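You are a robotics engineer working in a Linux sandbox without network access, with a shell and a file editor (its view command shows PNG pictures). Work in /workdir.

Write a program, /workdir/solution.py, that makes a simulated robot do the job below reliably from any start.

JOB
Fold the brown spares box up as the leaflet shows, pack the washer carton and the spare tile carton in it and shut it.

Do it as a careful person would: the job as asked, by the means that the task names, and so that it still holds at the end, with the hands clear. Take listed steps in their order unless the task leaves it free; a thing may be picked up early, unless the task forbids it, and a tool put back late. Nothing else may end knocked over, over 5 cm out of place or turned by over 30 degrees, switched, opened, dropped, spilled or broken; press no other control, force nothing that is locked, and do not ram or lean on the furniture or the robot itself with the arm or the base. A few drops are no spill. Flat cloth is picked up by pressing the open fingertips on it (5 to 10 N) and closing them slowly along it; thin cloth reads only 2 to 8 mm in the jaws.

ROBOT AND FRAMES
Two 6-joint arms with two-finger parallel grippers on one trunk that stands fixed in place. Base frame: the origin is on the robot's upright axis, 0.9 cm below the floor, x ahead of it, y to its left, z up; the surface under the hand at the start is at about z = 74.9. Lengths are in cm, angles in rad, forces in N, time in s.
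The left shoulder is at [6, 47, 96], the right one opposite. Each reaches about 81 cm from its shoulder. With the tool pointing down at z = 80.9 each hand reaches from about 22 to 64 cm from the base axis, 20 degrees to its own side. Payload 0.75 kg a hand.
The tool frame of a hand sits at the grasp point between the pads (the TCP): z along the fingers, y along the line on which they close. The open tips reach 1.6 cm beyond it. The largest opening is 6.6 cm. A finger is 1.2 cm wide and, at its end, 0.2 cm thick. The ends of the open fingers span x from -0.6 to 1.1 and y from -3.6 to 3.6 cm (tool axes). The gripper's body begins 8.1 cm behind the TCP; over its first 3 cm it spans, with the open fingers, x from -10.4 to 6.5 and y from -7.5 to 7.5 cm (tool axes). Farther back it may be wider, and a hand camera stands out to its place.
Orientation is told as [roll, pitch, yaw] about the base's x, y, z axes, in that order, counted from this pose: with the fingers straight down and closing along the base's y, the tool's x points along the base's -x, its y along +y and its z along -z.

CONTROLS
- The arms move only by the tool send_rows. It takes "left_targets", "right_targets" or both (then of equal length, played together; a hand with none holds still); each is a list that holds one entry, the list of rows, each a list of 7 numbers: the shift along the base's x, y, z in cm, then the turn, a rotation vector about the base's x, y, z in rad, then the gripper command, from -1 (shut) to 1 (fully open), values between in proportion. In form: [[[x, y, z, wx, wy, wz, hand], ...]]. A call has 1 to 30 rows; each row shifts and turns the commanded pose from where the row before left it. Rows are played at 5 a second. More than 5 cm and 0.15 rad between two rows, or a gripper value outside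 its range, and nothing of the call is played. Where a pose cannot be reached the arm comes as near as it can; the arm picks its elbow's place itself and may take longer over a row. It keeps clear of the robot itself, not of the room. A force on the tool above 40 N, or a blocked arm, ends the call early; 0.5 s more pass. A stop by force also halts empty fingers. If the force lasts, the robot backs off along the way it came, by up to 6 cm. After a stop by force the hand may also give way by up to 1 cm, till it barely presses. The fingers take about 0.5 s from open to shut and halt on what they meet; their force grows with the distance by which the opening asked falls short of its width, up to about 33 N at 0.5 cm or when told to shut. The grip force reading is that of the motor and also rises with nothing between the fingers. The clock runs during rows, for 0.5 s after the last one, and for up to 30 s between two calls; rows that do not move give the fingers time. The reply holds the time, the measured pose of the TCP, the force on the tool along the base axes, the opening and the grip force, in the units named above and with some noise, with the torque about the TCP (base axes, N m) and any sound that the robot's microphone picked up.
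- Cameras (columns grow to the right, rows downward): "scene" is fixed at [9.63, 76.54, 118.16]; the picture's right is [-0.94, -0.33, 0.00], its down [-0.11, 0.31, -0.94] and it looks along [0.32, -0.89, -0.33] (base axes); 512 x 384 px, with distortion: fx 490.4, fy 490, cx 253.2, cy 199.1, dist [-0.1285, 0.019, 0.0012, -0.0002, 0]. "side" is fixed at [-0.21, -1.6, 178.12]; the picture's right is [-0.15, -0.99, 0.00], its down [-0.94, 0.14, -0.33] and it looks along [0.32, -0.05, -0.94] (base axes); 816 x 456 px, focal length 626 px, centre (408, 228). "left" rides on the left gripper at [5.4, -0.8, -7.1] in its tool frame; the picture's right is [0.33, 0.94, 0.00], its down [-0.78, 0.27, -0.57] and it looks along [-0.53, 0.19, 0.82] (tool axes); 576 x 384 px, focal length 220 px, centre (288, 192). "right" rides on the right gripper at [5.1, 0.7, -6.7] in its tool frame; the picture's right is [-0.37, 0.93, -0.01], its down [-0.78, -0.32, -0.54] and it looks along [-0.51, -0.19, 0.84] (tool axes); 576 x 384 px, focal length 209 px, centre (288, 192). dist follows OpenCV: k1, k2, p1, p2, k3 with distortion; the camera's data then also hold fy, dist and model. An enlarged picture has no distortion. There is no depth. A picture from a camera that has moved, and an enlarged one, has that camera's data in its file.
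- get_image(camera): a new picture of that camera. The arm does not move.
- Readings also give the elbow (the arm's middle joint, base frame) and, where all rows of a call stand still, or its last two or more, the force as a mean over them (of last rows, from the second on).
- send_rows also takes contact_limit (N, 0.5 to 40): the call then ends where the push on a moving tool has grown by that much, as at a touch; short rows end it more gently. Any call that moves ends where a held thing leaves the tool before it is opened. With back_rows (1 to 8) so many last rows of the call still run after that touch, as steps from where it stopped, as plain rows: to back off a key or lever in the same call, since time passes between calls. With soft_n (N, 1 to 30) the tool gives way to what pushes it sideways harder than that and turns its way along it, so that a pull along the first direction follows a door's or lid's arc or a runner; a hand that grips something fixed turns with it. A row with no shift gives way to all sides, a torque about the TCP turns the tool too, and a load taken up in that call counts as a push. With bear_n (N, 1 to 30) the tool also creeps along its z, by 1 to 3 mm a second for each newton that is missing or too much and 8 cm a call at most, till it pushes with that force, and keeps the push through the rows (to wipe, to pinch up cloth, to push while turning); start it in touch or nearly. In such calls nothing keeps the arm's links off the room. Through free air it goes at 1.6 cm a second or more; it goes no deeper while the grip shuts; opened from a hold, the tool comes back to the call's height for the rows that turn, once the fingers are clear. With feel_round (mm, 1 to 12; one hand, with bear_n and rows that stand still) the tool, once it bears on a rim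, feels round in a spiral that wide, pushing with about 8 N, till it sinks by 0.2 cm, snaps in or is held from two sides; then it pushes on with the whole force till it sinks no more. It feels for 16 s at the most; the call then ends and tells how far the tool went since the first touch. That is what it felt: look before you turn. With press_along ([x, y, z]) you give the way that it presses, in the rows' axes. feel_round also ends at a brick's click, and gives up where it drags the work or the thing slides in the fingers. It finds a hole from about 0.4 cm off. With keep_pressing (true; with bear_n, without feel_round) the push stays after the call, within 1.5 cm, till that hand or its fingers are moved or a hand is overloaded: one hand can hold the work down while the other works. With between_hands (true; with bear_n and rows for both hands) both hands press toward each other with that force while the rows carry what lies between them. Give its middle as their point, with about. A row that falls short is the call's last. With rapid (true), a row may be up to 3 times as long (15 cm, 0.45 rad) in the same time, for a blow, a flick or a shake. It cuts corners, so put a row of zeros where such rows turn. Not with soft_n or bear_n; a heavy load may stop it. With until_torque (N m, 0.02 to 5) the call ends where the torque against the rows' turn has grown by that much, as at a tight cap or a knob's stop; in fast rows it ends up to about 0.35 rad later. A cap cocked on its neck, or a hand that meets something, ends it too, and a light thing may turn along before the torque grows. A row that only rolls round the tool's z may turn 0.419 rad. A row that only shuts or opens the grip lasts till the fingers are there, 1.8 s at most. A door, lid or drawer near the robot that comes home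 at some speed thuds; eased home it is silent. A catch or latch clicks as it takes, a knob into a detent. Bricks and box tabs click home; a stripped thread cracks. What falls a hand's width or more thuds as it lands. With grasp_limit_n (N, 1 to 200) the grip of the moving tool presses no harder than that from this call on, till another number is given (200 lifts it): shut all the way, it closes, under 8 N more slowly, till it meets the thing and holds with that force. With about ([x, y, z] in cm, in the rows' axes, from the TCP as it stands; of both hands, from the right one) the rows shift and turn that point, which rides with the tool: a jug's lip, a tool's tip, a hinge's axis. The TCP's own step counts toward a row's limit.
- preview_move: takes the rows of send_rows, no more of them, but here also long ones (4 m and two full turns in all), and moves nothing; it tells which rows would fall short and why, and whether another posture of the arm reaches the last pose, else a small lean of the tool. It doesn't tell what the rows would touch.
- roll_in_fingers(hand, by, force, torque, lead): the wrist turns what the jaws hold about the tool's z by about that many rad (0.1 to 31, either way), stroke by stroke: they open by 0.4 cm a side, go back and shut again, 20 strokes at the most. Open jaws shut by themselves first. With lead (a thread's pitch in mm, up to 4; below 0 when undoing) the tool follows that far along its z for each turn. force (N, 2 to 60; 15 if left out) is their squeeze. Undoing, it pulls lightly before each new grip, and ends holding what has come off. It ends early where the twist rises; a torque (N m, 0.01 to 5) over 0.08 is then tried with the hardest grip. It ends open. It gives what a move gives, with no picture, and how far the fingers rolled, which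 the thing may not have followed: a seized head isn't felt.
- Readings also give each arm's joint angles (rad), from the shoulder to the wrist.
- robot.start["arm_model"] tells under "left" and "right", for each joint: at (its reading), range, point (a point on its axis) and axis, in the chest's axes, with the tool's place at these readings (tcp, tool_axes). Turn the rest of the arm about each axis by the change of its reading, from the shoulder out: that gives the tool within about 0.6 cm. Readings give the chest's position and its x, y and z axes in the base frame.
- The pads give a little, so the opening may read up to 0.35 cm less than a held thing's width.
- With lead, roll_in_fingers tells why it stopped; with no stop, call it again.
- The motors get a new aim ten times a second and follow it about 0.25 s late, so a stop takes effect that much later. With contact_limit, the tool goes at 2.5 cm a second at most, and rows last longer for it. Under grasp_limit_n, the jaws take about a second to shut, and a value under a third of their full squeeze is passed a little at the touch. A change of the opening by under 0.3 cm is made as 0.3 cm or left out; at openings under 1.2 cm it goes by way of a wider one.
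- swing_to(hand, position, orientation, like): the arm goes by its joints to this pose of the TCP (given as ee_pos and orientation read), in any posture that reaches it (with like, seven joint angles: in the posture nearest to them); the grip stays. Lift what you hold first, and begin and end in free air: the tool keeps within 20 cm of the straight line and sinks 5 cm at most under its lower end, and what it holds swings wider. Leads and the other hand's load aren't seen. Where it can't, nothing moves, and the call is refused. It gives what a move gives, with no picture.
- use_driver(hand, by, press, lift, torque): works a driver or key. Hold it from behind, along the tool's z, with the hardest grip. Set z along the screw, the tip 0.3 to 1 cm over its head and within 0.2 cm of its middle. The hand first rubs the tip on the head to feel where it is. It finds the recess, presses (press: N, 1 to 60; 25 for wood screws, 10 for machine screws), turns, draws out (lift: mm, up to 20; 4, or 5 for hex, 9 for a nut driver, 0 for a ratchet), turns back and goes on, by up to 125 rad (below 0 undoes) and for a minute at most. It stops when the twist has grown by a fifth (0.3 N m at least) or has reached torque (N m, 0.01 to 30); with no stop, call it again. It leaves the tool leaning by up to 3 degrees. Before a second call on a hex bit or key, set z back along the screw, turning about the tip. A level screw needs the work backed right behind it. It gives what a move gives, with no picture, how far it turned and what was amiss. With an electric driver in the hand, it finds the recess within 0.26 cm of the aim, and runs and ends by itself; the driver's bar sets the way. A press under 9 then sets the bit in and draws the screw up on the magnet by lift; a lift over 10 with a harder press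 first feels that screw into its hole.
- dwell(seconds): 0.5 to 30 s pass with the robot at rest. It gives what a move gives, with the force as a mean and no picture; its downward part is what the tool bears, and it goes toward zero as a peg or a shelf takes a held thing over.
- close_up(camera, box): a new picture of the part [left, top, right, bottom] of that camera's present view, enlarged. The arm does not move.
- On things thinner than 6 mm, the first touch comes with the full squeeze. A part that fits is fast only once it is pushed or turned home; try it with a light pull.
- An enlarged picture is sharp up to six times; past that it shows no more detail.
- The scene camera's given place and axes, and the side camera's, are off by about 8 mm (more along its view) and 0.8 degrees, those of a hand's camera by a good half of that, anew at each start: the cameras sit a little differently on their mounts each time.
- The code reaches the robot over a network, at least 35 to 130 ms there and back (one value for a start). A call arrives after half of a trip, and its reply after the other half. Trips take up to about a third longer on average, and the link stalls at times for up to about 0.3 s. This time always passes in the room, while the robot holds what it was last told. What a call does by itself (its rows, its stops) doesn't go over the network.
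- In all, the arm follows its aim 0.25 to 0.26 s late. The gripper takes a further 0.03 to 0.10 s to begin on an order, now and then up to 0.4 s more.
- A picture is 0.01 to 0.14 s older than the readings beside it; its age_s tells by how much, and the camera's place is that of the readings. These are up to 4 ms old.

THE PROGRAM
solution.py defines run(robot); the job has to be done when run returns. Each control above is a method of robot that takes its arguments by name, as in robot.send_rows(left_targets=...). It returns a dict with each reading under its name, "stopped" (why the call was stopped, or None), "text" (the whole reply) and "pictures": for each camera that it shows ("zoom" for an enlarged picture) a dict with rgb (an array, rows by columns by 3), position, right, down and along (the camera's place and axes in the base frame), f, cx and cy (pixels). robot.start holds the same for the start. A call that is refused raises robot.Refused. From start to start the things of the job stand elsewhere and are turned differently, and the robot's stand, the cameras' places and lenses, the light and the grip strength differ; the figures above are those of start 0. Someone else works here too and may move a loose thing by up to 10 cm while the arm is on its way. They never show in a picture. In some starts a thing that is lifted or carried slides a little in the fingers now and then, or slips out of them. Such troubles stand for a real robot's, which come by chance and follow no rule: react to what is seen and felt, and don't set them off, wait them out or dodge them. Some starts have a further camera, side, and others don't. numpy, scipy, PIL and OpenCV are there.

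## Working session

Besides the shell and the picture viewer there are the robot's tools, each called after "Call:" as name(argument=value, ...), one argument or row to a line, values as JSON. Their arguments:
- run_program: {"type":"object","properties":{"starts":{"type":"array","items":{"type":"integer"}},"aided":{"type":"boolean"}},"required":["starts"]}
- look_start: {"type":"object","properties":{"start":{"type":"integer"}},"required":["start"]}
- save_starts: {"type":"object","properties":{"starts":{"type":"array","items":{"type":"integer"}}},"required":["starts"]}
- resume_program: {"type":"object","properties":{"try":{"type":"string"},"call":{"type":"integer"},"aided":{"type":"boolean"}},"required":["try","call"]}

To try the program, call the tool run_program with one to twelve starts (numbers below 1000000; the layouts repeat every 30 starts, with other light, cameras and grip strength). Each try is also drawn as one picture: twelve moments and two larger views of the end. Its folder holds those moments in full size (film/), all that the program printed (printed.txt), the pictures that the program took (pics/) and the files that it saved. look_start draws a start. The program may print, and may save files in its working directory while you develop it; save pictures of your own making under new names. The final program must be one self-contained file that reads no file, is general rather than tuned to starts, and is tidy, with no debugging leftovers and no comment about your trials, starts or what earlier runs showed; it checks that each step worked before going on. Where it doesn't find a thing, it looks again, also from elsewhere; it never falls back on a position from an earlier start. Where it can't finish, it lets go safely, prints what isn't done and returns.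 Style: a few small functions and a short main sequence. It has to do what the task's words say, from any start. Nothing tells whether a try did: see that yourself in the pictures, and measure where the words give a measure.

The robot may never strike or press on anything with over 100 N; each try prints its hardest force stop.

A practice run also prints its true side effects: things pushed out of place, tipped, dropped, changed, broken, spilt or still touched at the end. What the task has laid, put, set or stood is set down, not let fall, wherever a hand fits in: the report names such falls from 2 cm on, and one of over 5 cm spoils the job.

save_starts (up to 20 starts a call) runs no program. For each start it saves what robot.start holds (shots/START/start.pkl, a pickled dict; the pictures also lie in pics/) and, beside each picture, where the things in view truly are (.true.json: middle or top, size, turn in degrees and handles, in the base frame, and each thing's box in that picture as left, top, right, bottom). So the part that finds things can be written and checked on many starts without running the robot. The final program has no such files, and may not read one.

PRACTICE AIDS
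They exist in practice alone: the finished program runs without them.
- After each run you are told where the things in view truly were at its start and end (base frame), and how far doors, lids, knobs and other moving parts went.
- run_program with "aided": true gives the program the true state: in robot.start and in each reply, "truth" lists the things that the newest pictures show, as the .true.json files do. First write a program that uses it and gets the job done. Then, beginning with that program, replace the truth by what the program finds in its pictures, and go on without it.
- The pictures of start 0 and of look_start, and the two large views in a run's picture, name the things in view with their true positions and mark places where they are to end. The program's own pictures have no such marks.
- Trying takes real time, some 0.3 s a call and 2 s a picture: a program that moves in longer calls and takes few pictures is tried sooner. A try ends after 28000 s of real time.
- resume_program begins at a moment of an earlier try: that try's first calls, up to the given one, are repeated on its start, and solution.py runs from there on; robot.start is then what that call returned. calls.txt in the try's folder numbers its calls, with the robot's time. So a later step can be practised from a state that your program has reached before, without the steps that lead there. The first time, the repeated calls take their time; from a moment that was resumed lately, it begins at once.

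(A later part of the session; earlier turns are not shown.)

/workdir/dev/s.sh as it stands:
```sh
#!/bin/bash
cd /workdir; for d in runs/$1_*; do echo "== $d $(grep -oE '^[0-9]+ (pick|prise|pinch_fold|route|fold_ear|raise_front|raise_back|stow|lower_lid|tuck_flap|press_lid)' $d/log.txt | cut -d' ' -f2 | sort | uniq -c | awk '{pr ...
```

Call:
run_program(
  starts=[61,68,76,79,80,82,85,87,88],
  aided=true,
)

```text
start 61: the program ran to its end; ended at 1818 s after 678 calls; force stops 0; side effects: none; picture: runs/077_start61/film.png
truly, at the start (base frame, cm): brown spares box middle [40.5, -9.6, 75.1], turned -104.0 degrees; washer carton middle [38.7, 25.0, 75.8], turned 175.0 degrees; brown spares box inside top [40.6, -9.7, 75.2], turned -104.0 degrees; spare tile carton middle [42.2, 12.1, 75.9], turned -48.0 degrees; brown spares box inner wall middle [26.8, -6.3, 75.1], turned to -0.0 degrees (shut 90.0, open 0.0); brown spares box wall top middle [29.3, -6.9, 75.1], turned to -0.0 degrees (shut 90.0, open 0.0); brown spares box front wall middle [31.8, -7.5, 75.1], turned to -0.0 degrees (shut 90.0, open 0.0); brown spares box right front ear middle [29.2, -17.1, 75.1], turned to -0.0 degrees (shut 90.0, open 0.0); brown spares box left front ear middle [33.9, 2.1, 75.1], turned to -0.0 degrees (shut 90.0, open 0.0); brown spares box right side middle [38.1, -19.3, 75.1], turned to -0.0 degrees (shut 90.0, open 0.0); brown spares box left side middle [42.8, 0.0, 75.1], turned to -0.0 degrees (shut 90.0, open 0.0); brown spares box back wall middle [49.1, -11.7, 75.1], turned to -0.0 degrees (shut 90.0, open 0.0); brown spares box right back ear middle [46.8, -21.3, 75.1], turned to 0.0 degrees (shut 90.0, open 0.0); brown spares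 box left back ear middle [51.4, -2.1, 75.1], turned to 0.0 degrees (shut 90.0, open 0.0); yellow float middle [30.2, -36.2, 76.4], turned -131.0 degrees; leaflet middle [72.5, 20.2, 88.2], turned -109.0 degrees
truly, at the end (base frame, cm): brown spares box middle [35.0, 3.9, 75.1], turned -180.0 degrees; washer carton middle [38.0, 3.6, 76.1], turned 87.0 degrees; brown spares box inside top [35.0, 3.7, 75.2], turned -180.0 degrees; spare tile carton middle [31.7, 2.8, 76.2], turned -87.0 degrees; leaflet middle [74.4, 19.9, 88.2], turned -105.0 degrees; brown spares box left side middle [42.7, 3.9, 77.3], turned to 88.9 degrees (shut 90.0, open 0.0); brown spares box left front ear middle [39.8, 10.2, 77.4], turned to 89.6 degrees (shut 90.0, open 0.0); yellow float middle [30.2, -36.2, 76.4], turned -131.0 degrees; brown spares box left back ear middle [40.2, -2.8, 77.4], turned to 81.4 degrees (shut 90.0, open 0.0); brown spares box wall top middle [35.0, 10.2, 79.6], turned to 82.2 degrees (shut 90.0, open 0.0); brown spares box inner wall middle [35.0, 9.8, 77.5], turned to 96.8 degrees (shut 90.0, open 0.0); brown spares box front wall middle [35.0, 10.5, 77.3], turned to 89.4 degrees (shut 90.0, open 0.0); valve housing middle [44.2, -37.9, 78.3], turned -134.0 degrees; seal ring middle [29.2, -48.3, 75.3], turned -132.0 degrees; brown spares box lid flap middle [35.1, -20.2, 78.9], turned to 57.9 degrees (shut 90.0, open 0.0); plunger tube middle [48.3, -46.2, 79.1], turned -73.0 degrees
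truly, parts that move: brown spares box inner wall turns from 90 (shut) to 0 (open) degrees: -0 at the start, -0 to 99.8 on the way, 96.8 at the end; brown spares box wall top turns from 90 (shut) to 0 (open) degrees: -0 at the start, -0 to 97.7 on the way, 82.2 at the end; brown spares box front wall turns from 90 (shut) to 0 (open) degrees: -0 at the start, -0 to 90.8 on the way, 89.4 at the end; brown spares box right front ear turns from 90 (shut) to 0 (open) degrees: -0 at the start, -1.4 to 141.2 on the way, 89.6 at the end; brown spares box left front ear turns from 90 (shut) to 0 (open) degrees: -0 at the start, -10.4 to 138.8 on the way, 89.6 at the end; brown spares box right side turns from 90 (shut) to 0 (open) degrees: -0 at the start, -0 to 135 on the way, 89.4 at the end; brown spares box left side turns from 90 (shut) to 0 (open) degrees: -0 at the start, -0 to 139.4 on the way, 88.9 at the end; brown spares box back wall turns from 90 (shut) to 0 (open) degrees: -0 at the start, -1.2 to 78 on the way, 6.3 at the end
FAILED

start 68: the program ran to its end; ended at 3076 s after 1102 calls; force stops 0; side effects: none; picture: runs/077_start68/film.png
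truly, at the start (base frame, cm): brown spares box middle [33.1, -5.4, 73.5], turned -90.0 degrees; washer carton middle [26.7, 15.9, 74.2], turned -44.0 degrees; brown spares box inside top [33.3, -5.4, 73.6], turned -90.0 degrees; spare tile carton middle [41.3, 19.8, 74.4], turned -107.0 degrees; brown spares box left side middle [33.1, 4.5, 73.5], turned to -0.0 degrees (shut 90.0, open 0.0); brown spares box left front ear middle [24.0, 4.5, 73.5], turned to -0.0 degrees (shut 90.0, open 0.0); brown spares box left back ear middle [42.0, 4.4, 73.5], turned to 0.0 degrees (shut 90.0, open 0.0); brown spares box front wall middle [24.2, -5.4, 73.5], turned to -0.0 degrees (shut 90.0, open 0.0); brown spares box wall top middle [21.6, -5.4, 73.5], turned to -0.0 degrees (shut 90.0, open 0.0); brown spares box right side middle [33.1, -15.3, 73.5], turned to -0.0 degrees (shut 90.0, open 0.0); brown spares box right front ear middle [23.9, -15.3, 73.5], turned to -0.0 degrees (shut 90.0, open 0.0); brown spares box inner wall middle [19.0, -5.4, 73.5], turned to -0.0 degrees (shut 90.0, open 0.0); brown spares box back wall middle [42.0, -5.4, 73.5], turned to -0.0 degrees (shut 90.0, open 0.0); brown spares box left lid wing middle [50.7, 3.4, 73.5], turned to 0.0 degrees (shut 90.0, open 0.0); brown spares box right back ear middle [41.9, -15.3, 73.5], turned to 0.0 degrees (shut 90.0, open 0.0); brown spares box lid middle [50.4, -5.5, 73.5], turned to -0.0 degrees (shut 90.0, open 0.0)
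truly, at the end (base frame, cm): brown spares box middle [35.6, 5.7, 73.5], turned -178.0 degrees; washer carton middle [39.0, 4.7, 74.5], turned -83.0 degrees; brown spares box inside top [35.6, 5.5, 73.6], turned -178.0 degrees; spare tile carton middle [32.5, 5.1, 74.7], turned -93.0 degrees; yellow float middle [35.3, -29.9, 74.9], turned -70.0 degrees; seal ring middle [37.6, -37.1, 73.8], turned -94.0 degrees; valve housing middle [46.2, -34.3, 76.8], turned -67.0 degrees; ring weight middle [50.3, -41.7, 74.0], turned -90.0 degrees; plunger tube middle [53.0, -27.0, 77.9], turned -74.0 degrees; brown spares box wall top middle [35.4, 12.0, 78.0], turned to 80.9 degrees (shut 90.0, open 0.0); leaflet middle [60.1, 37.5, 86.6], turned -84.0 degrees; valve base middle [49.0, -56.4, 77.6], turned -77.0 degrees; brown spares box right front ear middle [30.6, 11.8, 75.8], turned to 89.6 degrees (shut 90.0, open 0.0); brown spares box front wall middle [35.4, 12.3, 75.8], turned to 89.4 degrees (shut 90.0, open 0.0); brown spares box inner wall middle [35.4, 11.6, 75.9], turned to 98.0 degrees (shut 90.0, open 0.0); brown spares box lid flap middle [35.4, 11.2, 75.7], turned to 84.8 degrees (shut 90.0, open 0.0)
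truly, parts that move: brown spares box left side turns from 90 (shut) to 0 (open) degrees: -0 at the start, -0 to 138.3 on the way, 89.6 at the end; brown spares box left front ear turns from 90 (shut) to 0 (open) degrees: -0 at the start, -8 to 138.8 on the way, 89.6 at the end; brown spares box left back ear turns from 90 (shut) to 0 (open) degrees: 0 at the start, -8 to 137 on the way, 89.5 at the end; brown spares box front wall turns from 90 (shut) to 0 (open) degrees: -0 at the start, -0 to 90.8 on the way, 89.4 at the end; brown spares box wall top turns from 90 (shut) to 0 (open) degrees: -0 at the start, -0 to 97.7 on the way, 80.9 at the end; brown spares box right side turns from 90 (shut) to 0 (open) degrees: -0 at the start, -0 to 138.9 on the way, 89.6 at the end; brown spares box right front ear turns from 90 (shut) to 0 (open) degrees: -0 at the start, -9.3 to 143.9 on the way, 89.6 at the end; brown spares box inner wall turns from 90 (shut) to 0 (open) degrees: -0 at the start, -0 to 102.5 on the way, 98 at the end

start 76: the program ran to its end; ended at 1728 s after 628 calls; force stops 4, the hardest at 40 N; side effects: none; picture: runs/077_start76/film.png
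truly, at the start (base frame, cm): brown spares box middle [34.0, -18.8, 73.5], turned -99.0 degrees; washer carton middle [44.6, 6.2, 74.4], turned 121.0 degrees; brown spares box inside top [34.2, -18.8, 73.7], turned -99.0 degrees; spare tile carton middle [27.3, -1.2, 74.4], turned 142.0 degrees; valve housing middle [38.0, -43.2, 76.7], turned -55.0 degrees; brown spares box right lid wing middle [50.0, -30.4, 73.5], turned to 0.0 degrees (shut 90.0, open 0.0); brown spares box right back ear middle [41.2, -30.0, 73.5], turned to 0.0 degrees (shut 90.0, open 0.0); plunger tube middle [45.2, -51.6, 77.7], turned -106.0 degrees; brown spares box lid middle [51.1, -21.6, 73.5], turned to -0.0 degrees (shut 90.0, open 0.0); brown spares box back wall middle [42.8, -20.2, 73.5], turned to -0.0 degrees (shut 90.0, open 0.0); brown spares box right side middle [32.4, -28.6, 73.5], turned to -0.0 degrees (shut 90.0, open 0.0); brown spares box lid flap middle [58.9, -22.8, 73.5], turned to 0.0 degrees (shut 90.0, open 0.0); brown spares box left front ear middle [26.5, -7.6, 73.5], turned to -0.0 degrees (shut 90.0, open 0.0); ring weight middle [36.6, -53.3, 74.0], turned -79.0 degrees; brown spares box left lid wing middle [52.8, -12.8, 73.5], turned to 0.0 degrees (shut 90.0, open 0.0); brown spares box left side middle [35.6, -9.0, 73.5], turned to -0.0 degrees (shut 90.0, open 0.0)
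truly, at the end (base frame, cm): brown spares box middle [35.6, 2.1, 73.5], turned 177.0 degrees; washer carton middle [34.4, 28.7, 74.4], turned 135.0 degrees; brown spares box inside top [35.6, 2.0, 73.7], turned 177.0 degrees; spare tile carton middle [40.4, 35.2, 74.4], turned -170.0 degrees; valve housing middle [38.0, -43.2, 76.7], turned -55.0 degrees; yellow float middle [26.2, -45.2, 74.9], turned -143.0 degrees; brown spares box lid flap middle [34.3, -23.1, 73.5], turned to 0.0 degrees (shut 90.0, open 0.0); plunger tube middle [45.2, -51.6, 77.7], turned -106.0 degrees; ring weight middle [36.6, -53.3, 74.0], turned -79.0 degrees; seal ring middle [26.7, -55.8, 73.8], turned -35.0 degrees; brown spares box lid middle [34.7, -15.2, 73.5], turned to 0.0 degrees (shut 90.0, open 0.0); brown spares box right lid wing middle [25.9, -15.0, 73.6], turned to 1.1 degrees (shut 90.0, open 0.0); brown spares box wall top middle [36.1, 11.5, 77.4], turned to 51.9 degrees (shut 90.0, open 0.0); brown spares box left lid wing middle [43.6, -15.9, 73.5], turned to 0.2 degrees (shut 90.0, open 0.0); brown spares box inner wall middle [36.0, 9.4, 78.5], turned to 55.4 degrees (shut 90.0, open 0.0); brown spares box right front ear middle [30.6, 9.0, 76.3], turned to 83.8 degrees (shut 90.0, open 0.0)
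truly, parts that move: brown spares box right lid wing turns from 90 (shut) to 0 (open) degrees: 0 at the start, 0 to 1.1 on the way, 1.1 at the end; brown spares box right back ear turns from 90 (shut) to 0 (open) degrees: 0 at the start, 0 to 145.6 on the way, 85.7 at the end; brown spares box lid turns from 90 (shut) to 0 (open) degrees: -0 at the start, -0.1 to 4.3 on the way, 0 at the end; brown spares box back wall turns from 90 (shut) to 0 (open) degrees: -0 at the start, -0.7 to 14.3 on the way, -0.1 at the end; brown spares box right side turns from 90 (shut) to 0 (open) degrees: -0 at the start, -0 to 130.8 on the way, 78.6 at the end; brown spares box lid flap turns from 90 (shut) to 0 (open) degrees: 0 at the start, 0 to 0 on the way, 0 at the end; brown spares box left front ear turns from 90 (shut) to 0 (open) degrees: -0 at the start, -9.7 to 138.5 on the way, 82.2 at the end; brown spares box left lid wing turns from 90 (shut) to 0 (open) degrees: 0 at the start, 0 to 0.2 on the way, 0.2 at the end

start 79: the program ran to its end; ended at 2752 s after 1031 calls; force stops 1, the hardest at 43 N; side effects: none; picture: runs/077_start79/film.png
truly, at the start (base frame, cm): brown spares box middle [31.1, -7.0, 73.6], turned -90.0 degrees; washer carton middle [45.2, 9.3, 74.4], turned -73.0 degrees; brown spares box inside top [31.3, -7.0, 73.8], turned -90.0 degrees; spare tile carton middle [31.3, 19.4, 74.4], turned -105.0 degrees; brown spares box right side middle [31.1, -16.9, 73.6], turned to -0.0 degrees (shut 90.0, open 0.0); brown spares box right back ear middle [40.0, -16.8, 73.6], turned to 0.0 degrees (shut 90.0, open 0.0); brown spares box left side middle [31.1, 2.9, 73.6], turned to -0.0 degrees (shut 90.0, open 0.0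); brown spares box right front ear middle [22.0, -16.9, 73.6], turned to -0.0 degrees (shut 90.0, open 0.0); brown spares box left back ear middle [40.0, 2.9, 73.6], turned to 0.0 degrees (shut 90.0, open 0.0); valve housing middle [37.0, -33.2, 76.9], turned -64.0 degrees; brown spares box back wall middle [40.0, -7.0, 73.6], turned to -0.0 degrees (shut 90.0, open 0.0); brown spares box front wall middle [22.2, -7.0, 73.6], turned to -0.0 degrees (shut 90.0, open 0.0); brown spares box left front ear middle [21.9, 2.9, 73.6], turned to -0.0 degrees (shut 90.0, open 0.0); brown spares box wall top middle [19.6, -7.0, 73.6], turned to -0.0 degrees (shut 90.0, open 0.0); brown spares box right lid wing middle [48.7, -15.8, 73.6], turned to 0.0 degrees (shut 90.0, open 0.0); brown spares box inner wall middle [17.0, -7.0, 73.6], turned to -0.0 degrees (shut 90.0, open 0.0)
truly, at the end (base frame, cm): brown spares box middle [35.2, 3.9, 73.6], turned 179.0 degrees; washer carton middle [38.3, 3.3, 74.7], turned -89.0 degrees; brown spares box inside top [35.2, 3.8, 73.8], turned 179.0 degrees; spare tile carton middle [31.7, 3.6, 74.7], turned -90.0 degrees; valve housing middle [37.0, -33.2, 76.9], turned -64.0 degrees; yellow float middle [29.9, -36.1, 75.1], turned -150.0 degrees; plunger tube middle [42.7, -41.1, 77.4], turned -103.0 degrees; ring weight middle [39.4, -47.5, 74.0], turned -79.0 degrees; brown spares box lid flap middle [35.0, -20.2, 77.2], turned to 57.7 degrees (shut 90.0, open 0.0); seal ring middle [27.8, -53.0, 73.9], turned -120.0 degrees; brown spares box right lid wing middle [28.0, -13.3, 76.6], turned to 94.7 degrees (shut 90.0, open 0.0); valve base middle [37.1, -61.7, 77.7], turned -40.0 degrees; brown spares box lid middle [35.1, -13.3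, 74.9], turned to -0.3 degrees (shut 90.0, open 0.0); brown spares box wall top middle [35.3, 10.3, 78.2], turned to 81.9 degrees (shut 90.0, open 0.0); brown spares box left lid wing middle [42.2, -13.5, 76.6], turned to 92.0 degrees (shut 90.0, open 0.0); leaflet middle [61.9, -45.9, 86.7], turned -92.0 degrees
truly, parts that move: brown spares box right side turns from 90 (shut) to 0 (open) degrees: -0 at the start, -0 to 134.2 on the way, 89.1 at the end; brown spares box right back ear turns from 90 (shut) to 0 (open) degrees: 0 at the start, -0.1 to 142.9 on the way, 84.8 at the end; brown spares box left side turns from 90 (shut) to 0 (open) degrees: -0 at the start, -0 to 138.4 on the way, 88.9 at the end; brown spares box right front ear turns from 90 (shut) to 0 (open) degrees: -0 at the start, -0.1 to 143.9 on the way, 89.6 at the end; brown spares box left back ear turns from 90 (shut) to 0 (open) degrees: 0 at the start, -8.3 to 138.1 on the way, 81.9 at the end; brown spares box back wall turns from 90 (shut) to 0 (open) degrees: -0 at the start, -2 to 81.9 on the way, 7.1 at the end; brown spares box front wall turns from 90 (shut) to 0 (open) degrees: -0 at the start, -0 to 90.9 on the way, 89.4 at the end; brown spares box left front ear turns from 90 (shut) to 0 (open) degrees: -0 at the start, -8.3 to 138 on the way, 89.6 at the end

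start 80: the program ran to its end; ended at 1851 s after 733 calls; force stops 0; side effects: none; picture: runs/077_start80/film.png
truly, at the start (base frame, cm): brown spares box middle [32.6, -14.6, 75.1], turned -84.0 degrees; washer carton middle [38.8, 10.9, 76.0], turned -150.0 degrees; brown spares box inside top [32.8, -14.5, 75.3], turned -84.0 degrees; spare tile carton middle [34.1, 24.7, 75.9], turned -99.0 degrees; brown spares box back wall middle [41.5, -13.6, 75.1], turned to -0.0 degrees (shut 90.0, open 0.0); brown spares box right side middle [33.7, -24.4, 75.1], turned to -0.0 degrees (shut 90.0, open 0.0); brown spares box right back ear middle [42.5, -23.4, 75.1], turned to 0.0 degrees (shut 90.0, open 0.0); valve housing middle [40.3, -35.4, 78.1], turned -53.0 degrees; brown spares box lid middle [49.8, -12.6, 75.1], turned to -0.0 degrees (shut 90.0, open 0.0); brown spares box front wall middle [23.7, -15.6, 75.1], turned to -0.0 degrees (shut 90.0, open 0.0); brown spares box right lid wing middle [51.1, -21.4, 75.1], turned to 0.0 degrees (shut 90.0, open 0.0); brown spares box right front ear middle [24.6, -25.4, 75.1], turned to -0.0 degrees (shut 90.0, open 0.0); brown spares box left side middle [31.5, -4.7, 75.1], turned to -0.0 degrees (shut 90.0, open 0.0); brown spares box left back ear middle [40.3, -3.7, 75.1], turned to 0.0 degrees (shut 90.0, open 0.0); brown spares box wall top middle [21.2, -15.9, 75.1], turned to -0.0 degrees (shut 90.0, open 0.0); brown spares box left lid wing middle [49.1, -3.8, 75.1], turned to 0.0 degrees (shut 90.0, open 0.0)
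truly, at the end (base frame, cm): brown spares box middle [36.0, 4.3, 75.1], turned -180.0 degrees; washer carton middle [39.2, 3.5, 76.3], turned -89.0 degrees; brown spares box inside top [36.0, 4.1, 75.3], turned -180.0 degrees; spare tile carton middle [33.1, 3.5, 76.2], turned -88.0 degrees; yellow float middle [29.6, -39.1, 76.5], turned -83.0 degrees; valve housing middle [40.3, -35.4, 78.1], turned -53.0 degrees; ring weight middle [37.8, -50.6, 75.6], turned -103.0 degrees; plunger tube middle [50.9, -46.2, 79.3], turned -65.0 degrees; seal ring middle [33.4, -56.9, 75.3], turned -42.0 degrees; leaflet middle [58.6, 26.8, 88.2], turned -93.0 degrees; brown spares box wall top middle [35.9, 10.7, 79.7], turned to 82.6 degrees (shut 90.0, open 0.0); brown spares box right front ear middle [31.1, 10.6, 77.4], turned to 89.6 degrees (shut 90.0, open 0.0); brown spares box front wall middle [35.9, 11.0, 77.4], turned to 89.4 degrees (shut 90.0, open 0.0); brown spares box inner wall middle [35.9, 10.3, 77.5], turned to 96.4 degrees (shut 90.0, open 0.0); brown spares box lid flap middle [35.9, 9.9, 77.2], turned to 84.8 degrees (shut 90.0, open 0.0); brown spares box left front ear middle [40.7, 10.7, 77.4], turned to 89.6 degrees (shut 90.0, open 0.0)
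truly, parts that move: brown spares box back wall turns from 90 (shut) to 0 (open) degrees: -0 at the start, -2.4 to 90.6 on the way, 88.1 at the end; brown spares box right side turns from 90 (shut) to 0 (open) degrees: -0 at the start, -0 to 139 on the way, 89.9 at the end; brown spares box right back ear turns from 90 (shut) to 0 (open) degrees: 0 at the start, -9.5 to 147 on the way, 89.4 at the end; brown spares box lid turns from 90 (shut) to 0 (open) degrees: -0 at the start, -1.4 to 94.9 on the way, 94.9 at the end; brown spares box front wall turns from 90 (shut) to 0 (open) degrees: -0 at the start, -0 to 91.2 on the way, 89.4 at the end; brown spares box right lid wing turns from 90 (shut) to 0 (open) degrees: 0 at the start, 0 to 154.9 on the way, 92 at the end; brown spares box right front ear turns from 90 (shut) to 0 (open) degrees: -0 at the start, -9.5 to 143 on the way, 89.6 at the end; brown spares box left side turns from 90 (shut) to 0 (open) degrees: -0 at the start, -0 to 134.2 on the way, 89.6 at the end

start 82: the program ran to its end; ended at 1948 s after 745 calls; force stops 0; side effects: none; picture: runs/077_start82/film.png
truly, at the start (base frame, cm): brown spares box middle [44.3, -16.8, 73.3], turned 23.0 degrees; washer carton middle [37.7, 21.9, 74.1], turned -8.0 degrees; brown spares box inside top [44.2, -16.6, 73.5], turned 23.0 degrees; spare tile carton middle [47.1, 23.2, 74.2], turned -63.0 degrees; brown spares box lid flap middle [34.2, 6.4, 73.3], turned to 0.0 degrees (shut 90.0, open 0.0); brown spares box left side middle [35.2, -20.7, 73.3], turned to -0.0 degrees (shut 90.0, open 0.0); brown spares box right lid wing middle [45.4, 2.9, 73.3], turned to 0.0 degrees (shut 90.0, open 0.0); brown spares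 box left back ear middle [31.7, -12.6, 73.3], turned to 0.0 degrees (shut 90.0, open 0.0); brown spares box left front ear middle [38.9, -29.2, 73.3], turned to -0.0 degrees (shut 90.0, open 0.0); brown spares box lid middle [37.4, -0.9, 73.3], turned to -0.0 degrees (shut 90.0, open 0.0); brown spares box back wall middle [40.7, -8.6, 73.3], turned to -0.0 degrees (shut 90.0, open 0.0); brown spares box front wall middle [47.9, -25.0, 73.3], turned to -0.0 degrees (shut 90.0, open 0.0); brown spares box wall top middle [48.9, -27.4, 73.3], turned to -0.0 degrees (shut 90.0, open 0.0); leaflet middle [65.2, 17.5, 86.5], turned -93.0 degrees; brown spares box inner wall middle [49.9, -29.7, 73.3], turned to 0.0 degrees (shut 90.0, open 0.0); brown spares box left lid wing middle [29.2, -4.2, 73.3], turned to 0.0 degrees (shut 90.0, open 0.0)
truly, at the end (base frame, cm): brown spares box middle [34.9, 5.5, 73.3], turned -179.0 degrees; washer carton middle [38.1, 5.8, 74.4], turned 90.0 degrees; brown spares box inside top [34.9, 5.3, 73.5], turned -179.0 degrees; spare tile carton middle [31.7, 5.1, 74.5], turned -84.0 degrees; valve housing middle [33.9, -45.1, 76.6], turned -39.0 degrees; yellow float middle [24.5, -41.2, 74.6], turned -122.0 degrees; plunger tube middle [44.0, -41.2, 77.8], turned -81.0 degrees; seal ring middle [23.4, -49.8, 73.6], turned -118.0 degrees; ring weight middle [37.4, -55.0, 73.8], turned -127.0 degrees; brown spares box wall top middle [34.7, 11.9, 77.9], turned to 81.7 degrees (shut 90.0, open 0.0); brown spares box right front ear middle [29.9, 11.7, 75.6], turned to 89.6 degrees (shut 90.0, open 0.0); brown spares box front wall middle [34.7, 12.2, 75.6], turned to 89.4 degrees (shut 90.0, open 0.0); brown spares box inner wall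 middle [34.7, 11.5, 75.7], turned to 97.3 degrees (shut 90.0, open 0.0); brown spares box lid flap middle [34.7, 11.0, 75.9], turned to 86.3 degrees (shut 90.0, open 0.0); brown spares box left front ear middle [39.5, 12.0, 75.6], turned to 89.6 degrees (shut 90.0, open 0.0); leaflet middle [59.1, -53.1, 86.5], turned -88.0 degrees
truly, parts that move: brown spares box lid flap turns from 90 (shut) to 0 (open) degrees: 0 at the start, -1.5 to 109.8 on the way, 86.3 at the end; brown spares box left side turns from 90 (shut) to 0 (open) degrees: -0 at the start, -0 to 139.6 on the way, 89.2 at the end; brown spares box right lid wing turns from 90 (shut) to 0 (open) degrees: 0 at the start, -0.2 to 153.5 on the way, 90.9 at the end; brown spares box left back ear turns from 90 (shut) to 0 (open) degrees: 0 at the start, -10.7 to 139.6 on the way, 89.4 at the end; brown spares box left front ear turns from 90 (shut) to 0 (open) degrees: -0 at the start, -10.7 to 137 on the way, 89.6 at the end; brown spares box lid turns from 90 (shut) to 0 (open) degrees: -0 at the start, -1 to 93.2 on the way, 93.2 at the end; brown spares box back wall turns from 90 (shut) to 0 (open) degrees: -0 at the start, -1.3 to 90.6 on the way, 87.2 at the end; brown spares box front wall turns from 90 (shut) to 0 (open) degrees: -0 at the start, -0 to 90.7 on the way, 89.4 at the end

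start 85: the program ran to its end; ended at 3435 s after 1196 calls; force stops 1, the hardest at 40 N; side effects: none; picture: runs/077_start85/film.png
truly, at the start (base frame, cm): brown spares box middle [33.1, -1.1, 73.2], turned -98.0 degrees; washer carton middle [30.9, 19.5, 74.0], turned 36.0 degrees; brown spares box inside top [33.2, -1.1, 73.3], turned -98.0 degrees; spare tile carton middle [42.1, 13.7, 74.0], turned 139.0 degrees; brown spares box right back ear middle [40.4, -12.1, 73.2], turned to 0.0 degrees (shut 90.0, open 0.0); leaflet middle [62.8, 29.7, 86.3], turned -92.0 degrees; brown spares box right side middle [31.6, -10.9, 73.2], turned to -0.0 degrees (shut 90.0, open 0.0); brown spares box right lid wing middle [49.2, -12.4, 73.2], turned to 0.0 degrees (shut 90.0, open 0.0); brown spares box back wall middle [41.9, -2.4, 73.2], turned to -0.0 degrees (shut 90.0, open 0.0); brown spares box lid middle [50.2, -3.6, 73.2], turned to -0.0 degrees (shut 90.0, open 0.0); valve housing middle [38.0, -33.2, 76.2], turned -68.0 degrees; brown spares box right front ear middle [22.5, -9.5, 73.2], turned to -0.0 degrees (shut 90.0, open 0.0); plunger tube middle [45.9, -33.5, 77.4], turned -60.0 degrees; brown spares box front wall middle [24.2, 0.3, 73.2], turned to -0.0 degrees (shut 90.0, open 0.0); brown spares box left back ear middle [43.3, 7.4, 73.2], turned to 0.0 degrees (shut 90.0, open 0.0); brown spares box lid flap middle [58.1, -4.8, 73.2], turned to 0.0 degrees (shut 90.0, open 0.0)
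truly, at the end (base frame, cm): brown spares box middle [35.5, 3.4, 73.2], turned 180.0 degrees; washer carton middle [38.7, 2.5, 76.2], turned 91.0 degrees; brown spares box inside top [35.5, 3.2, 73.3], turned 180.0 degrees; spare tile carton middle [38.4, 2.7, 74.3], turned 90.0 degrees; valve housing middle [38.0, -33.2, 76.2], turned -68.0 degrees; yellow float middle [25.5, -32.8, 74.5], turned -76.0 degrees; seal ring middle [27.1, -41.7, 73.4], turned -71.0 degrees; ring weight middle [39.5, -44.2, 73.6], turned -123.0 degrees; plunger tube middle [45.9, -33.5, 77.4], turned -60.0 degrees; brown spares box lid flap middle [35.5, -20.8, 76.8], turned to 57.8 degrees (shut 90.0, open 0.0); valve base middle [33.1, -58.9, 77.0], turned -102.0 degrees; leaflet middle [58.2, -43.8, 86.3], turned -101.0 degrees; brown spares box right lid wing middle [28.4, -14.0, 76.1], turned to 94.4 degrees (shut 90.0, open 0.0); brown spares box lid middle [35.5, -13.9, 74.4], turned to -0.4 degrees (shut 90.0, open 0.0); brown spares box wall top middle [35.5, 9.7, 77.7], turned to 81.3 degrees (shut 90.0, open 0.0); brown spares box left lid wing middle [42.6, -14.0, 76.1], turned to 95.1 degrees (shut 90.0, open 0.0)
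truly, parts that move: brown spares box right back ear turns from 90 (shut) to 0 (open) degrees: 0 at the start, -9.2 to 146.8 on the way, 87.2 at the end; brown spares box right side turns from 90 (shut) to 0 (open) degrees: -0 at the start, -0 to 138.8 on the way, 90.4 at the end; brown spares box right lid wing turns from 90 (shut) to 0 (open) degrees: 0 at the start, 0 to 158.3 on the way, 94.4 at the end; brown spares box back wall turns from 90 (shut) to 0 (open) degrees: -0 at the start, -2 to 82.2 on the way, 7 at the end; brown spares box lid turns from 90 (shut) to 0 (open) degrees: -0 at the start, -1.1 to 6.5 on the way, -0.4 at the end; brown spares box right front ear turns from 90 (shut) to 0 (open) degrees: -0 at the start, -9.2 to 143.3 on the way, 89.6 at the end; brown spares box front wall turns from 90 (shut) to 0 (open) degrees: -0 at the start, -0 to 90.7 on the way, 89.4 at the end; brown spares box left back ear turns from 90 (shut) to 0 (open) degrees: 0 at the start, -9.2 to 140.8 on the way, 83.5 at the end

start 87: the program ran to its end; ended at 2183 s after 819 calls; force stops 0; side effects: none; picture: runs/077_start87/film.png
truly, at the start (base frame, cm): brown spares box middle [46.3, -20.1, 74.4], turned -110.0 degrees; washer carton middle [32.5, -2.5, 75.1], turned 179.0 degrees; brown spares box inside top [46.4, -20.2, 74.5], turned -110.0 degrees; spare tile carton middle [48.1, 4.5, 75.2], turned -101.0 degrees; brown spares box right side middle [43.0, -29.5, 74.4], turned to -0.0 degrees (shut 90.0, open 0.0); brown spares box right back ear middle [51.3, -32.4, 74.4], turned to 0.0 degrees (shut 90.0, open 0.0); brown spares box right front ear middle [34.3, -26.4, 74.4], turned to -0.0 degrees (shut 90.0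, open 0.0); plunger tube middle [48.6, -49.1, 78.2], turned -117.0 degrees; brown spares box back wall middle [54.7, -23.1, 74.4], turned to -0.0 degrees (shut 90.0, open 0.0); valve housing middle [39.0, -53.6, 77.4], turned -120.0 degrees; brown spares box front wall middle [37.9, -17.1, 74.4], turned to -0.0 degrees (shut 90.0, open 0.0); brown spares box right lid wing middle [59.9, -34.4, 74.4], turned to 0.0 degrees (shut 90.0, open 0.0); brown spares box wall top middle [35.4, -16.3, 74.4], turned to -0.0 degrees (shut 90.0, open 0.0); brown spares box inner wall middle [33.0, -15.4, 74.4], turned to 0.0 degrees (shut 90.0, open 0.0); brown spares box lid middle [62.6, -25.9, 74.4], turned to -0.0 degrees (shut 90.0, open 0.0); yellow float middle [27.0, -51.8, 75.7], turned -72.0 degrees
truly, at the end (base frame, cm): brown spares box middle [36.0, 4.7, 74.4], turned -179.0 degrees; washer carton middle [39.1, 4.7, 75.4], turned -93.0 degrees; brown spares box inside top [36.0, 4.5, 74.5], turned -179.0 degrees; spare tile carton middle [33.0, 4.0, 75.5], turned -88.0 degrees; valve housing middle [39.0, -53.6, 77.4], turned -120.0 degrees; yellow float middle [27.0, -51.8, 75.7], turned -72.0 degrees; plunger tube middle [48.6, -49.1, 78.2], turned -117.0 degrees; seal ring middle [24.8, -59.5, 74.6], turned -116.0 degrees; brown spares box wall top middle [35.9, 11.0, 78.9], turned to 82.8 degrees (shut 90.0, open 0.0); brown spares box right front ear middle [31.1, 10.9, 76.6], turned to 89.6 degrees (shut 90.0, open 0.0); brown spares box front wall middle [35.8, 11.4, 76.6], turned to 89.4 degrees (shut 90.0, open 0.0); brown spares box inner wall middle [35.9, 10.7, 76.7], turned to 96.2 degrees (shut 90.0, open 0.0); brown spares box lid flap middle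 [35.9, 10.2, 76.4], turned to 84.0 degrees (shut 90.0, open 0.0); brown spares box left front ear middle [40.7, 11.1, 76.6], turned to 89.6 degrees (shut 90.0, open 0.0); ring weight middle [35.5, -65.1, 74.8], turned -75.0 degrees; brown spares box lid middle [36.0, 4.0, 78.5], turned to 95.6 degrees (shut 90.0, open 0.0)
truly, parts that move: brown spares box right side turns from 90 (shut) to 0 (open) degrees: -0 at the start, -0 to 134.1 on the way, 89.9 at the end; brown spares box right back ear turns from 90 (shut) to 0 (open) degrees: 0 at the start, 0 to 145.5 on the way, 89.4 at the end; brown spares box right front ear turns from 90 (shut) to 0 (open) degrees: -0 at the start, -0 to 145.5 on the way, 89.6 at the end; brown spares box back wall turns from 90 (shut) to 0 (open) degrees: -0 at the start, -3.5 to 90.5 on the way, 87.4 at the end; brown spares box front wall turns from 90 (shut) to 0 (open) degrees: -0 at the start, -0 to 90.9 on the way, 89.4 at the end; brown spares box right lid wing turns from 90 (shut) to 0 (open) degrees: 0 at the start, 0 to 152.4 on the way, 90.5 at the end; brown spares box wall top turns from 90 (shut) to 0 (open) degrees: -0 at the start, -0 to 98 on the way, 82.8 at the end; brown spares box inner wall turns from 90 (shut) to 0 (open) degrees: 0 at the start, 0 to 102.1 on the way, 96.2 at the end

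start 88: the program ran to its end; ended at 1970 s after 758 calls; force stops 0; side effects: none; picture: runs/077_start88/film.png
truly, at the start (base frame, cm): brown spares box middle [41.6, -27.1, 74.5], turned -124.0 degrees; washer carton middle [44.8, 4.1, 75.4], turned 160.0 degrees; brown spares box inside top [41.7, -27.2, 74.7], turned -124.0 degrees; spare tile carton middle [40.7, -6.2, 75.3], turned -49.0 degrees; brown spares box right back ear middle [43.4, -40.2, 74.5], turned to 0.0 degrees (shut 90.0, open 0.0); brown spares box back wall middle [49.0, -32.1, 74.5], turned to -0.0 degrees (shut 90.0, open 0.0); brown spares box right side middle [36.0, -35.3, 74.5], turned to -0.0 degrees (shut 90.0, open 0.0); brown spares box right lid wing middle [51.2, -44.3, 74.5], turned to 0.0 degrees (shut 90.0, open 0.0); brown spares box lid middle [55.9, -36.8, 74.5], turned to -0.0 degrees (shut 90.0, open 0.0); valve housing middle [33.8, -51.4, 77.5], turned -118.0 degrees; brown spares box left front ear middle [39.6, -13.7, 74.5], turned to -0.0 degrees (shut 90.0, open 0.0); brown spares box left back ear middle [54.5, -23.8, 74.5], turned to 0.0 degrees (shut 90.0, open 0.0); brown spares box left lid wing middle [61.2, -29.6, 74.5], turned to 0.0 degrees (shut 90.0, open 0.0); leaflet middle [64.7, 2.9, 87.7], turned -101.0 degrees; brown spares box lid flap middle [62.5, -41.2, 74.5], turned to 0.0 degrees (shut 90.0, open 0.0); brown spares box right front ear middle [28.5, -30.1, 74.5], turned to -0.0 degrees (shut 90.0, open 0.0)
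truly, at the end (base frame, cm): brown spares box middle [35.4, 4.7, 74.5], turned -180.0 degrees; washer carton middle [38.6, 3.8, 75.7], turned 91.0 degrees; brown spares box inside top [35.4, 4.6, 74.7], turned -180.0 degrees; spare tile carton middle [32.2, 4.1, 75.6], turned -90.0 degrees; valve housing middle [33.8, -51.4, 77.5], turned -118.0 degrees; yellow float middle [22.5, -54.2, 75.9], turned -128.0 degrees; brown spares box wall top middle [35.3, 11.1, 79.1], turned to 82.4 degrees (shut 90.0, open 0.0); plunger tube middle [42.5, -62.7, 78.6], turned -100.0 degrees; brown spares box right front ear middle [30.5, 11.0, 76.8], turned to 89.6 degrees (shut 90.0, open 0.0); brown spares box front wall middle [35.3, 11.4, 76.8], turned to 89.4 degrees (shut 90.0, open 0.0); brown spares box inner wall middle [35.3, 10.7, 76.9], turned to 96.6 degrees (shut 90.0, open 0.0); brown spares box lid flap middle [35.4, 10.2, 76.9], turned to 85.3 degrees (shut 90.0, open 0.0); brown spares box left front ear middle [40.2, 11.1, 76.8], turned to 89.6 degrees (shut 90.0, open 0.0); seal ring middle [21.5, -67.0, 74.8], turned -49.0 degrees; ring weight middle [31.6, -69.6, 75.0], turned -84.0 degrees; brown spares box lid middle [35.4, 4.0, 78.9], turned to 94.3 degrees (shut 90.0, open 0.0)
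truly, parts that move: brown spares box right back ear turns from 90 (shut) to 0 (open) degrees: 0 at the start, 0 to 144.1 on the way, 89.4 at the end; brown spares box back wall turns from 90 (shut) to 0 (open) degrees: -0 at the start, -1.6 to 90.6 on the way, 87.3 at the end; brown spares box right side turns from 90 (shut) to 0 (open) degrees: -0 at the start, -0 to 132.1 on the way, 89.7 at the end; brown spares box right lid wing turns from 90 (shut) to 0 (open) degrees: 0 at the start, 0 to 159.7 on the way, 94.9 at the end; brown spares box lid turns from 90 (shut) to 0 (open) degrees: -0 at the start, -1.2 to 94.3 on the way, 94.3 at the end; brown spares box left front ear turns from 90 (shut) to 0 (open) degrees: -0 at the start, -12.3 to 139.5 on the way, 89.6 at the end; brown spares box left back ear turns from 90 (shut) to 0 (open) degrees: 0 at the start, -12.3 to 138.8 on the way, 89.4 at the end; brown spares box left lid wing turns from 90 (shut) to 0 (open) degrees: 0 at the start, -0.1 to 151.8 on the way, 90.2 at the end
```

```bash
cd /workdir; dev/s.sh 077 200
```

```text
== runs/077_start61 fold_ear:4 pick:5 pinch_fold:4 prise:4 raise_back:1 raise_front:1 route:2 stow:2 
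676 TROUBLE _answer < call < call < call < play < move < pick < pack < carry_out row 6 steps farther than a row can; nothing moved FW=89 WT=82 IW=97 F=58 LS=89 LFE=90 LBE=81
676 END FW=89 WT=82 IW=97 F=58 LS=89 LFE=90 LBE=81 t=1817/1495
== runs/077_start68 fold_ear:4 lower_lid:1 pick:26 pinch_fold:5 press_lid:1 prise:4 raise_back:1 raise_front:1 route:3 stow:2 tuck_flap:1 
785 TROUBLE tries < pack < carry_out the cartons could not be packed FW=89 WT=81 IW=98 F=58 LS=89 RFE=90 LFE=90 LBE=81
907 TROUBLE tries < pack < carry_out the cartons could not be packed BW=6 L=1 F=58 LBE=81 RW=90 LW=95
1020 TROUBLE tries < pack < carry_out the cartons could not be packed BW=6 L=1 F=58 LBE=81 RW=90 LW=95
1102 END FW=89 WT=81 IW=98 F=85 RFE=90 t=3076/2446
== runs/077_start76 fold_ear:4 pick:2 pinch_fold:2 prise:4 raise_front:5 route:2 
511 TROUBLE play < move < roll_front < fold_front < carry_out stopped in row 8 (left hand): the force on the tool passed its limit at 40 N (the readings FW=85 WT=65 IW=46 RS=92 LS=85 RFE=110 LFE=89 RB
546 TROUBLE play < move < roll_front < fold_front < carry_out stopped in row 9 (left hand): the force on the tool passed its limit at 40 N (the readings FW=85 WT=65 IW=49 RS=92 LS=85 RFE=107 LFE=89 RB
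581 TROUBLE play < move < roll_front < fold_front < carry_out stopped in row 7 (left hand): the force on the tool passed its limit at 40 N (the readings FW=84 WT=66 IW=48 RS=92 LS=86 RFE=108 LFE=89 RB
616 TROUBLE play < move < roll_front < fold_front < carry_out stopped in row 9 (left hand): the force on the tool passed its limit at 40 N (the readings FW=83 WT=66 IW=48 RS=92 LS=86 RFE=107 LFE=89 RB
628 GAVE UP stopped in row 9 (left hand): the force on the tool passed its limit at 40 N (the readings are from after the stop); the commanded pose is now the measured one
628 END FW=51 WT=52 IW=55 RFE=84 LFE=82 RW=1 t=1728/1451
== runs/077_start79 fold_ear:4 pick:28 pinch_fold:4 prise:6 raise_back:1 raise_front:1 route:2 stow:2 
795 TROUBLE tries < pack < carry_out the cartons could not be packed FW=89 WT=82 IW=97 BW=7 LS=89 RFE=90 LFE=90 LBE=82
835 TROUBLE play < catch_up < swing < pick < pack < carry_out stopped in row 5 (right hand): the force on the tool passed its limit at 43 N (the reading BW=7 F=58 LS=89 RBE=85 LBE=82 RW=95 LW=92
932 TROUBLE tries < pack < carry_out the cartons could not be packed FW=89 WT=82 IW=97 BW=7 LS=89 RFE=90 LFE=90 LBE=82 LW=92
1026 TROUBLE tries < pack < carry_out the cartons could not be packed FW=89 WT=82 IW=97 BW=7 LS=89 RFE=90 LFE=90 LBE=82 LW=92
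1031 GAVE UP the cartons could not be packed
1031 END WT=82 F=58 RFE=90 RW=95 LW=92 t=2752/2154
== runs/077_start80 fold_ear:4 lower_lid:1 pick:3 pinch_fold:5 press_lid:1 prise:4 raise_back:1 raise_front:1 route:2 stow:2 tuck_flap:1 
733 END FW=89 WT=83 IW=96 F=85 RFE=90 LFE=90 t=1851/1631
== runs/077_start82 fold_ear:4 lower_lid:1 pick:3 pinch_fold:4 press_lid:1 prise:4 raise_back:1 raise_front:1 route:3 stow:2 tuck_flap:1 
745 END FW=89 WT=82 IW=97 F=86 RFE=90 LFE=90 t=1948/1673
== runs/077_start85 fold_ear:4 pick:27 pinch_fold:7 prise:6 raise_back:1 raise_front:1 route:3 stow:2 
233 TROUBLE take_up < pinch_fold < raise_side < slide < fold_sides < carry_out the right side is out of reach RS=66
935 TROUBLE tries < pack < carry_out the cartons could not be packed WT=81 F=58 RW=94 LW=95
961 TROUBLE play < swing < pick < pack < carry_out stopped in row 10 (right hand): the force on the tool passed its limit at 40 N (the readin BW=7 F=58 LS=89 LBE=84 RW=94 LW=95
1079 TROUBLE tries < pack < carry_out the cartons could not be packed WT=81 F=58 RW=94 LW=95
1192 TROUBLE tries < pack < carry_out the cartons could not be packed WT=81 F=58 RW=94 LW=95
1196 GAVE UP the cartons could not be packed
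1196 END WT=81 F=58 RW=94 LW=95 t=3435/2627
== runs/077_start87 fold_ear:4 lower_lid:1 pick:7 pinch_fold:4 press_lid:1 prise:4 raise_back:1 raise_front:1 route:3 stow:2 tuck_flap:1 
721 TROUBLE carton_grip < <genexpr> < pick < pack < carry_out a carton is out of reach FW=89 WT=82 IW=97 BW=6 RS=90 LS=89 RFE=90 LFE=90 RBE=86 LBE=83 RW=91 LW=95
746 TROUBLE carton_grip < <genexpr> < pick < pack < carry_out a carton is out of reach FW=89 WT=82 IW=97 BW=6 RS=90 LS=89 RFE=90 LFE=90 RBE=86 LBE=83 RW=91 LW=95
819 END FW=89 WT=83 IW=96 L=96 F=84 RS=90 RFE=90 LFE=90 t=2183/1805
== runs/077_start88 fold_ear:4 lower_lid:1 pick:4 pinch_fold:4 press_lid:1 prise:5 raise_back:1 raise_front:1 route:2 stow:2 tuck_flap:1 
758 END FW=89 WT=82 IW=97 L=94 F=85 RFE=90 LFE=90 t=1970/1704
```

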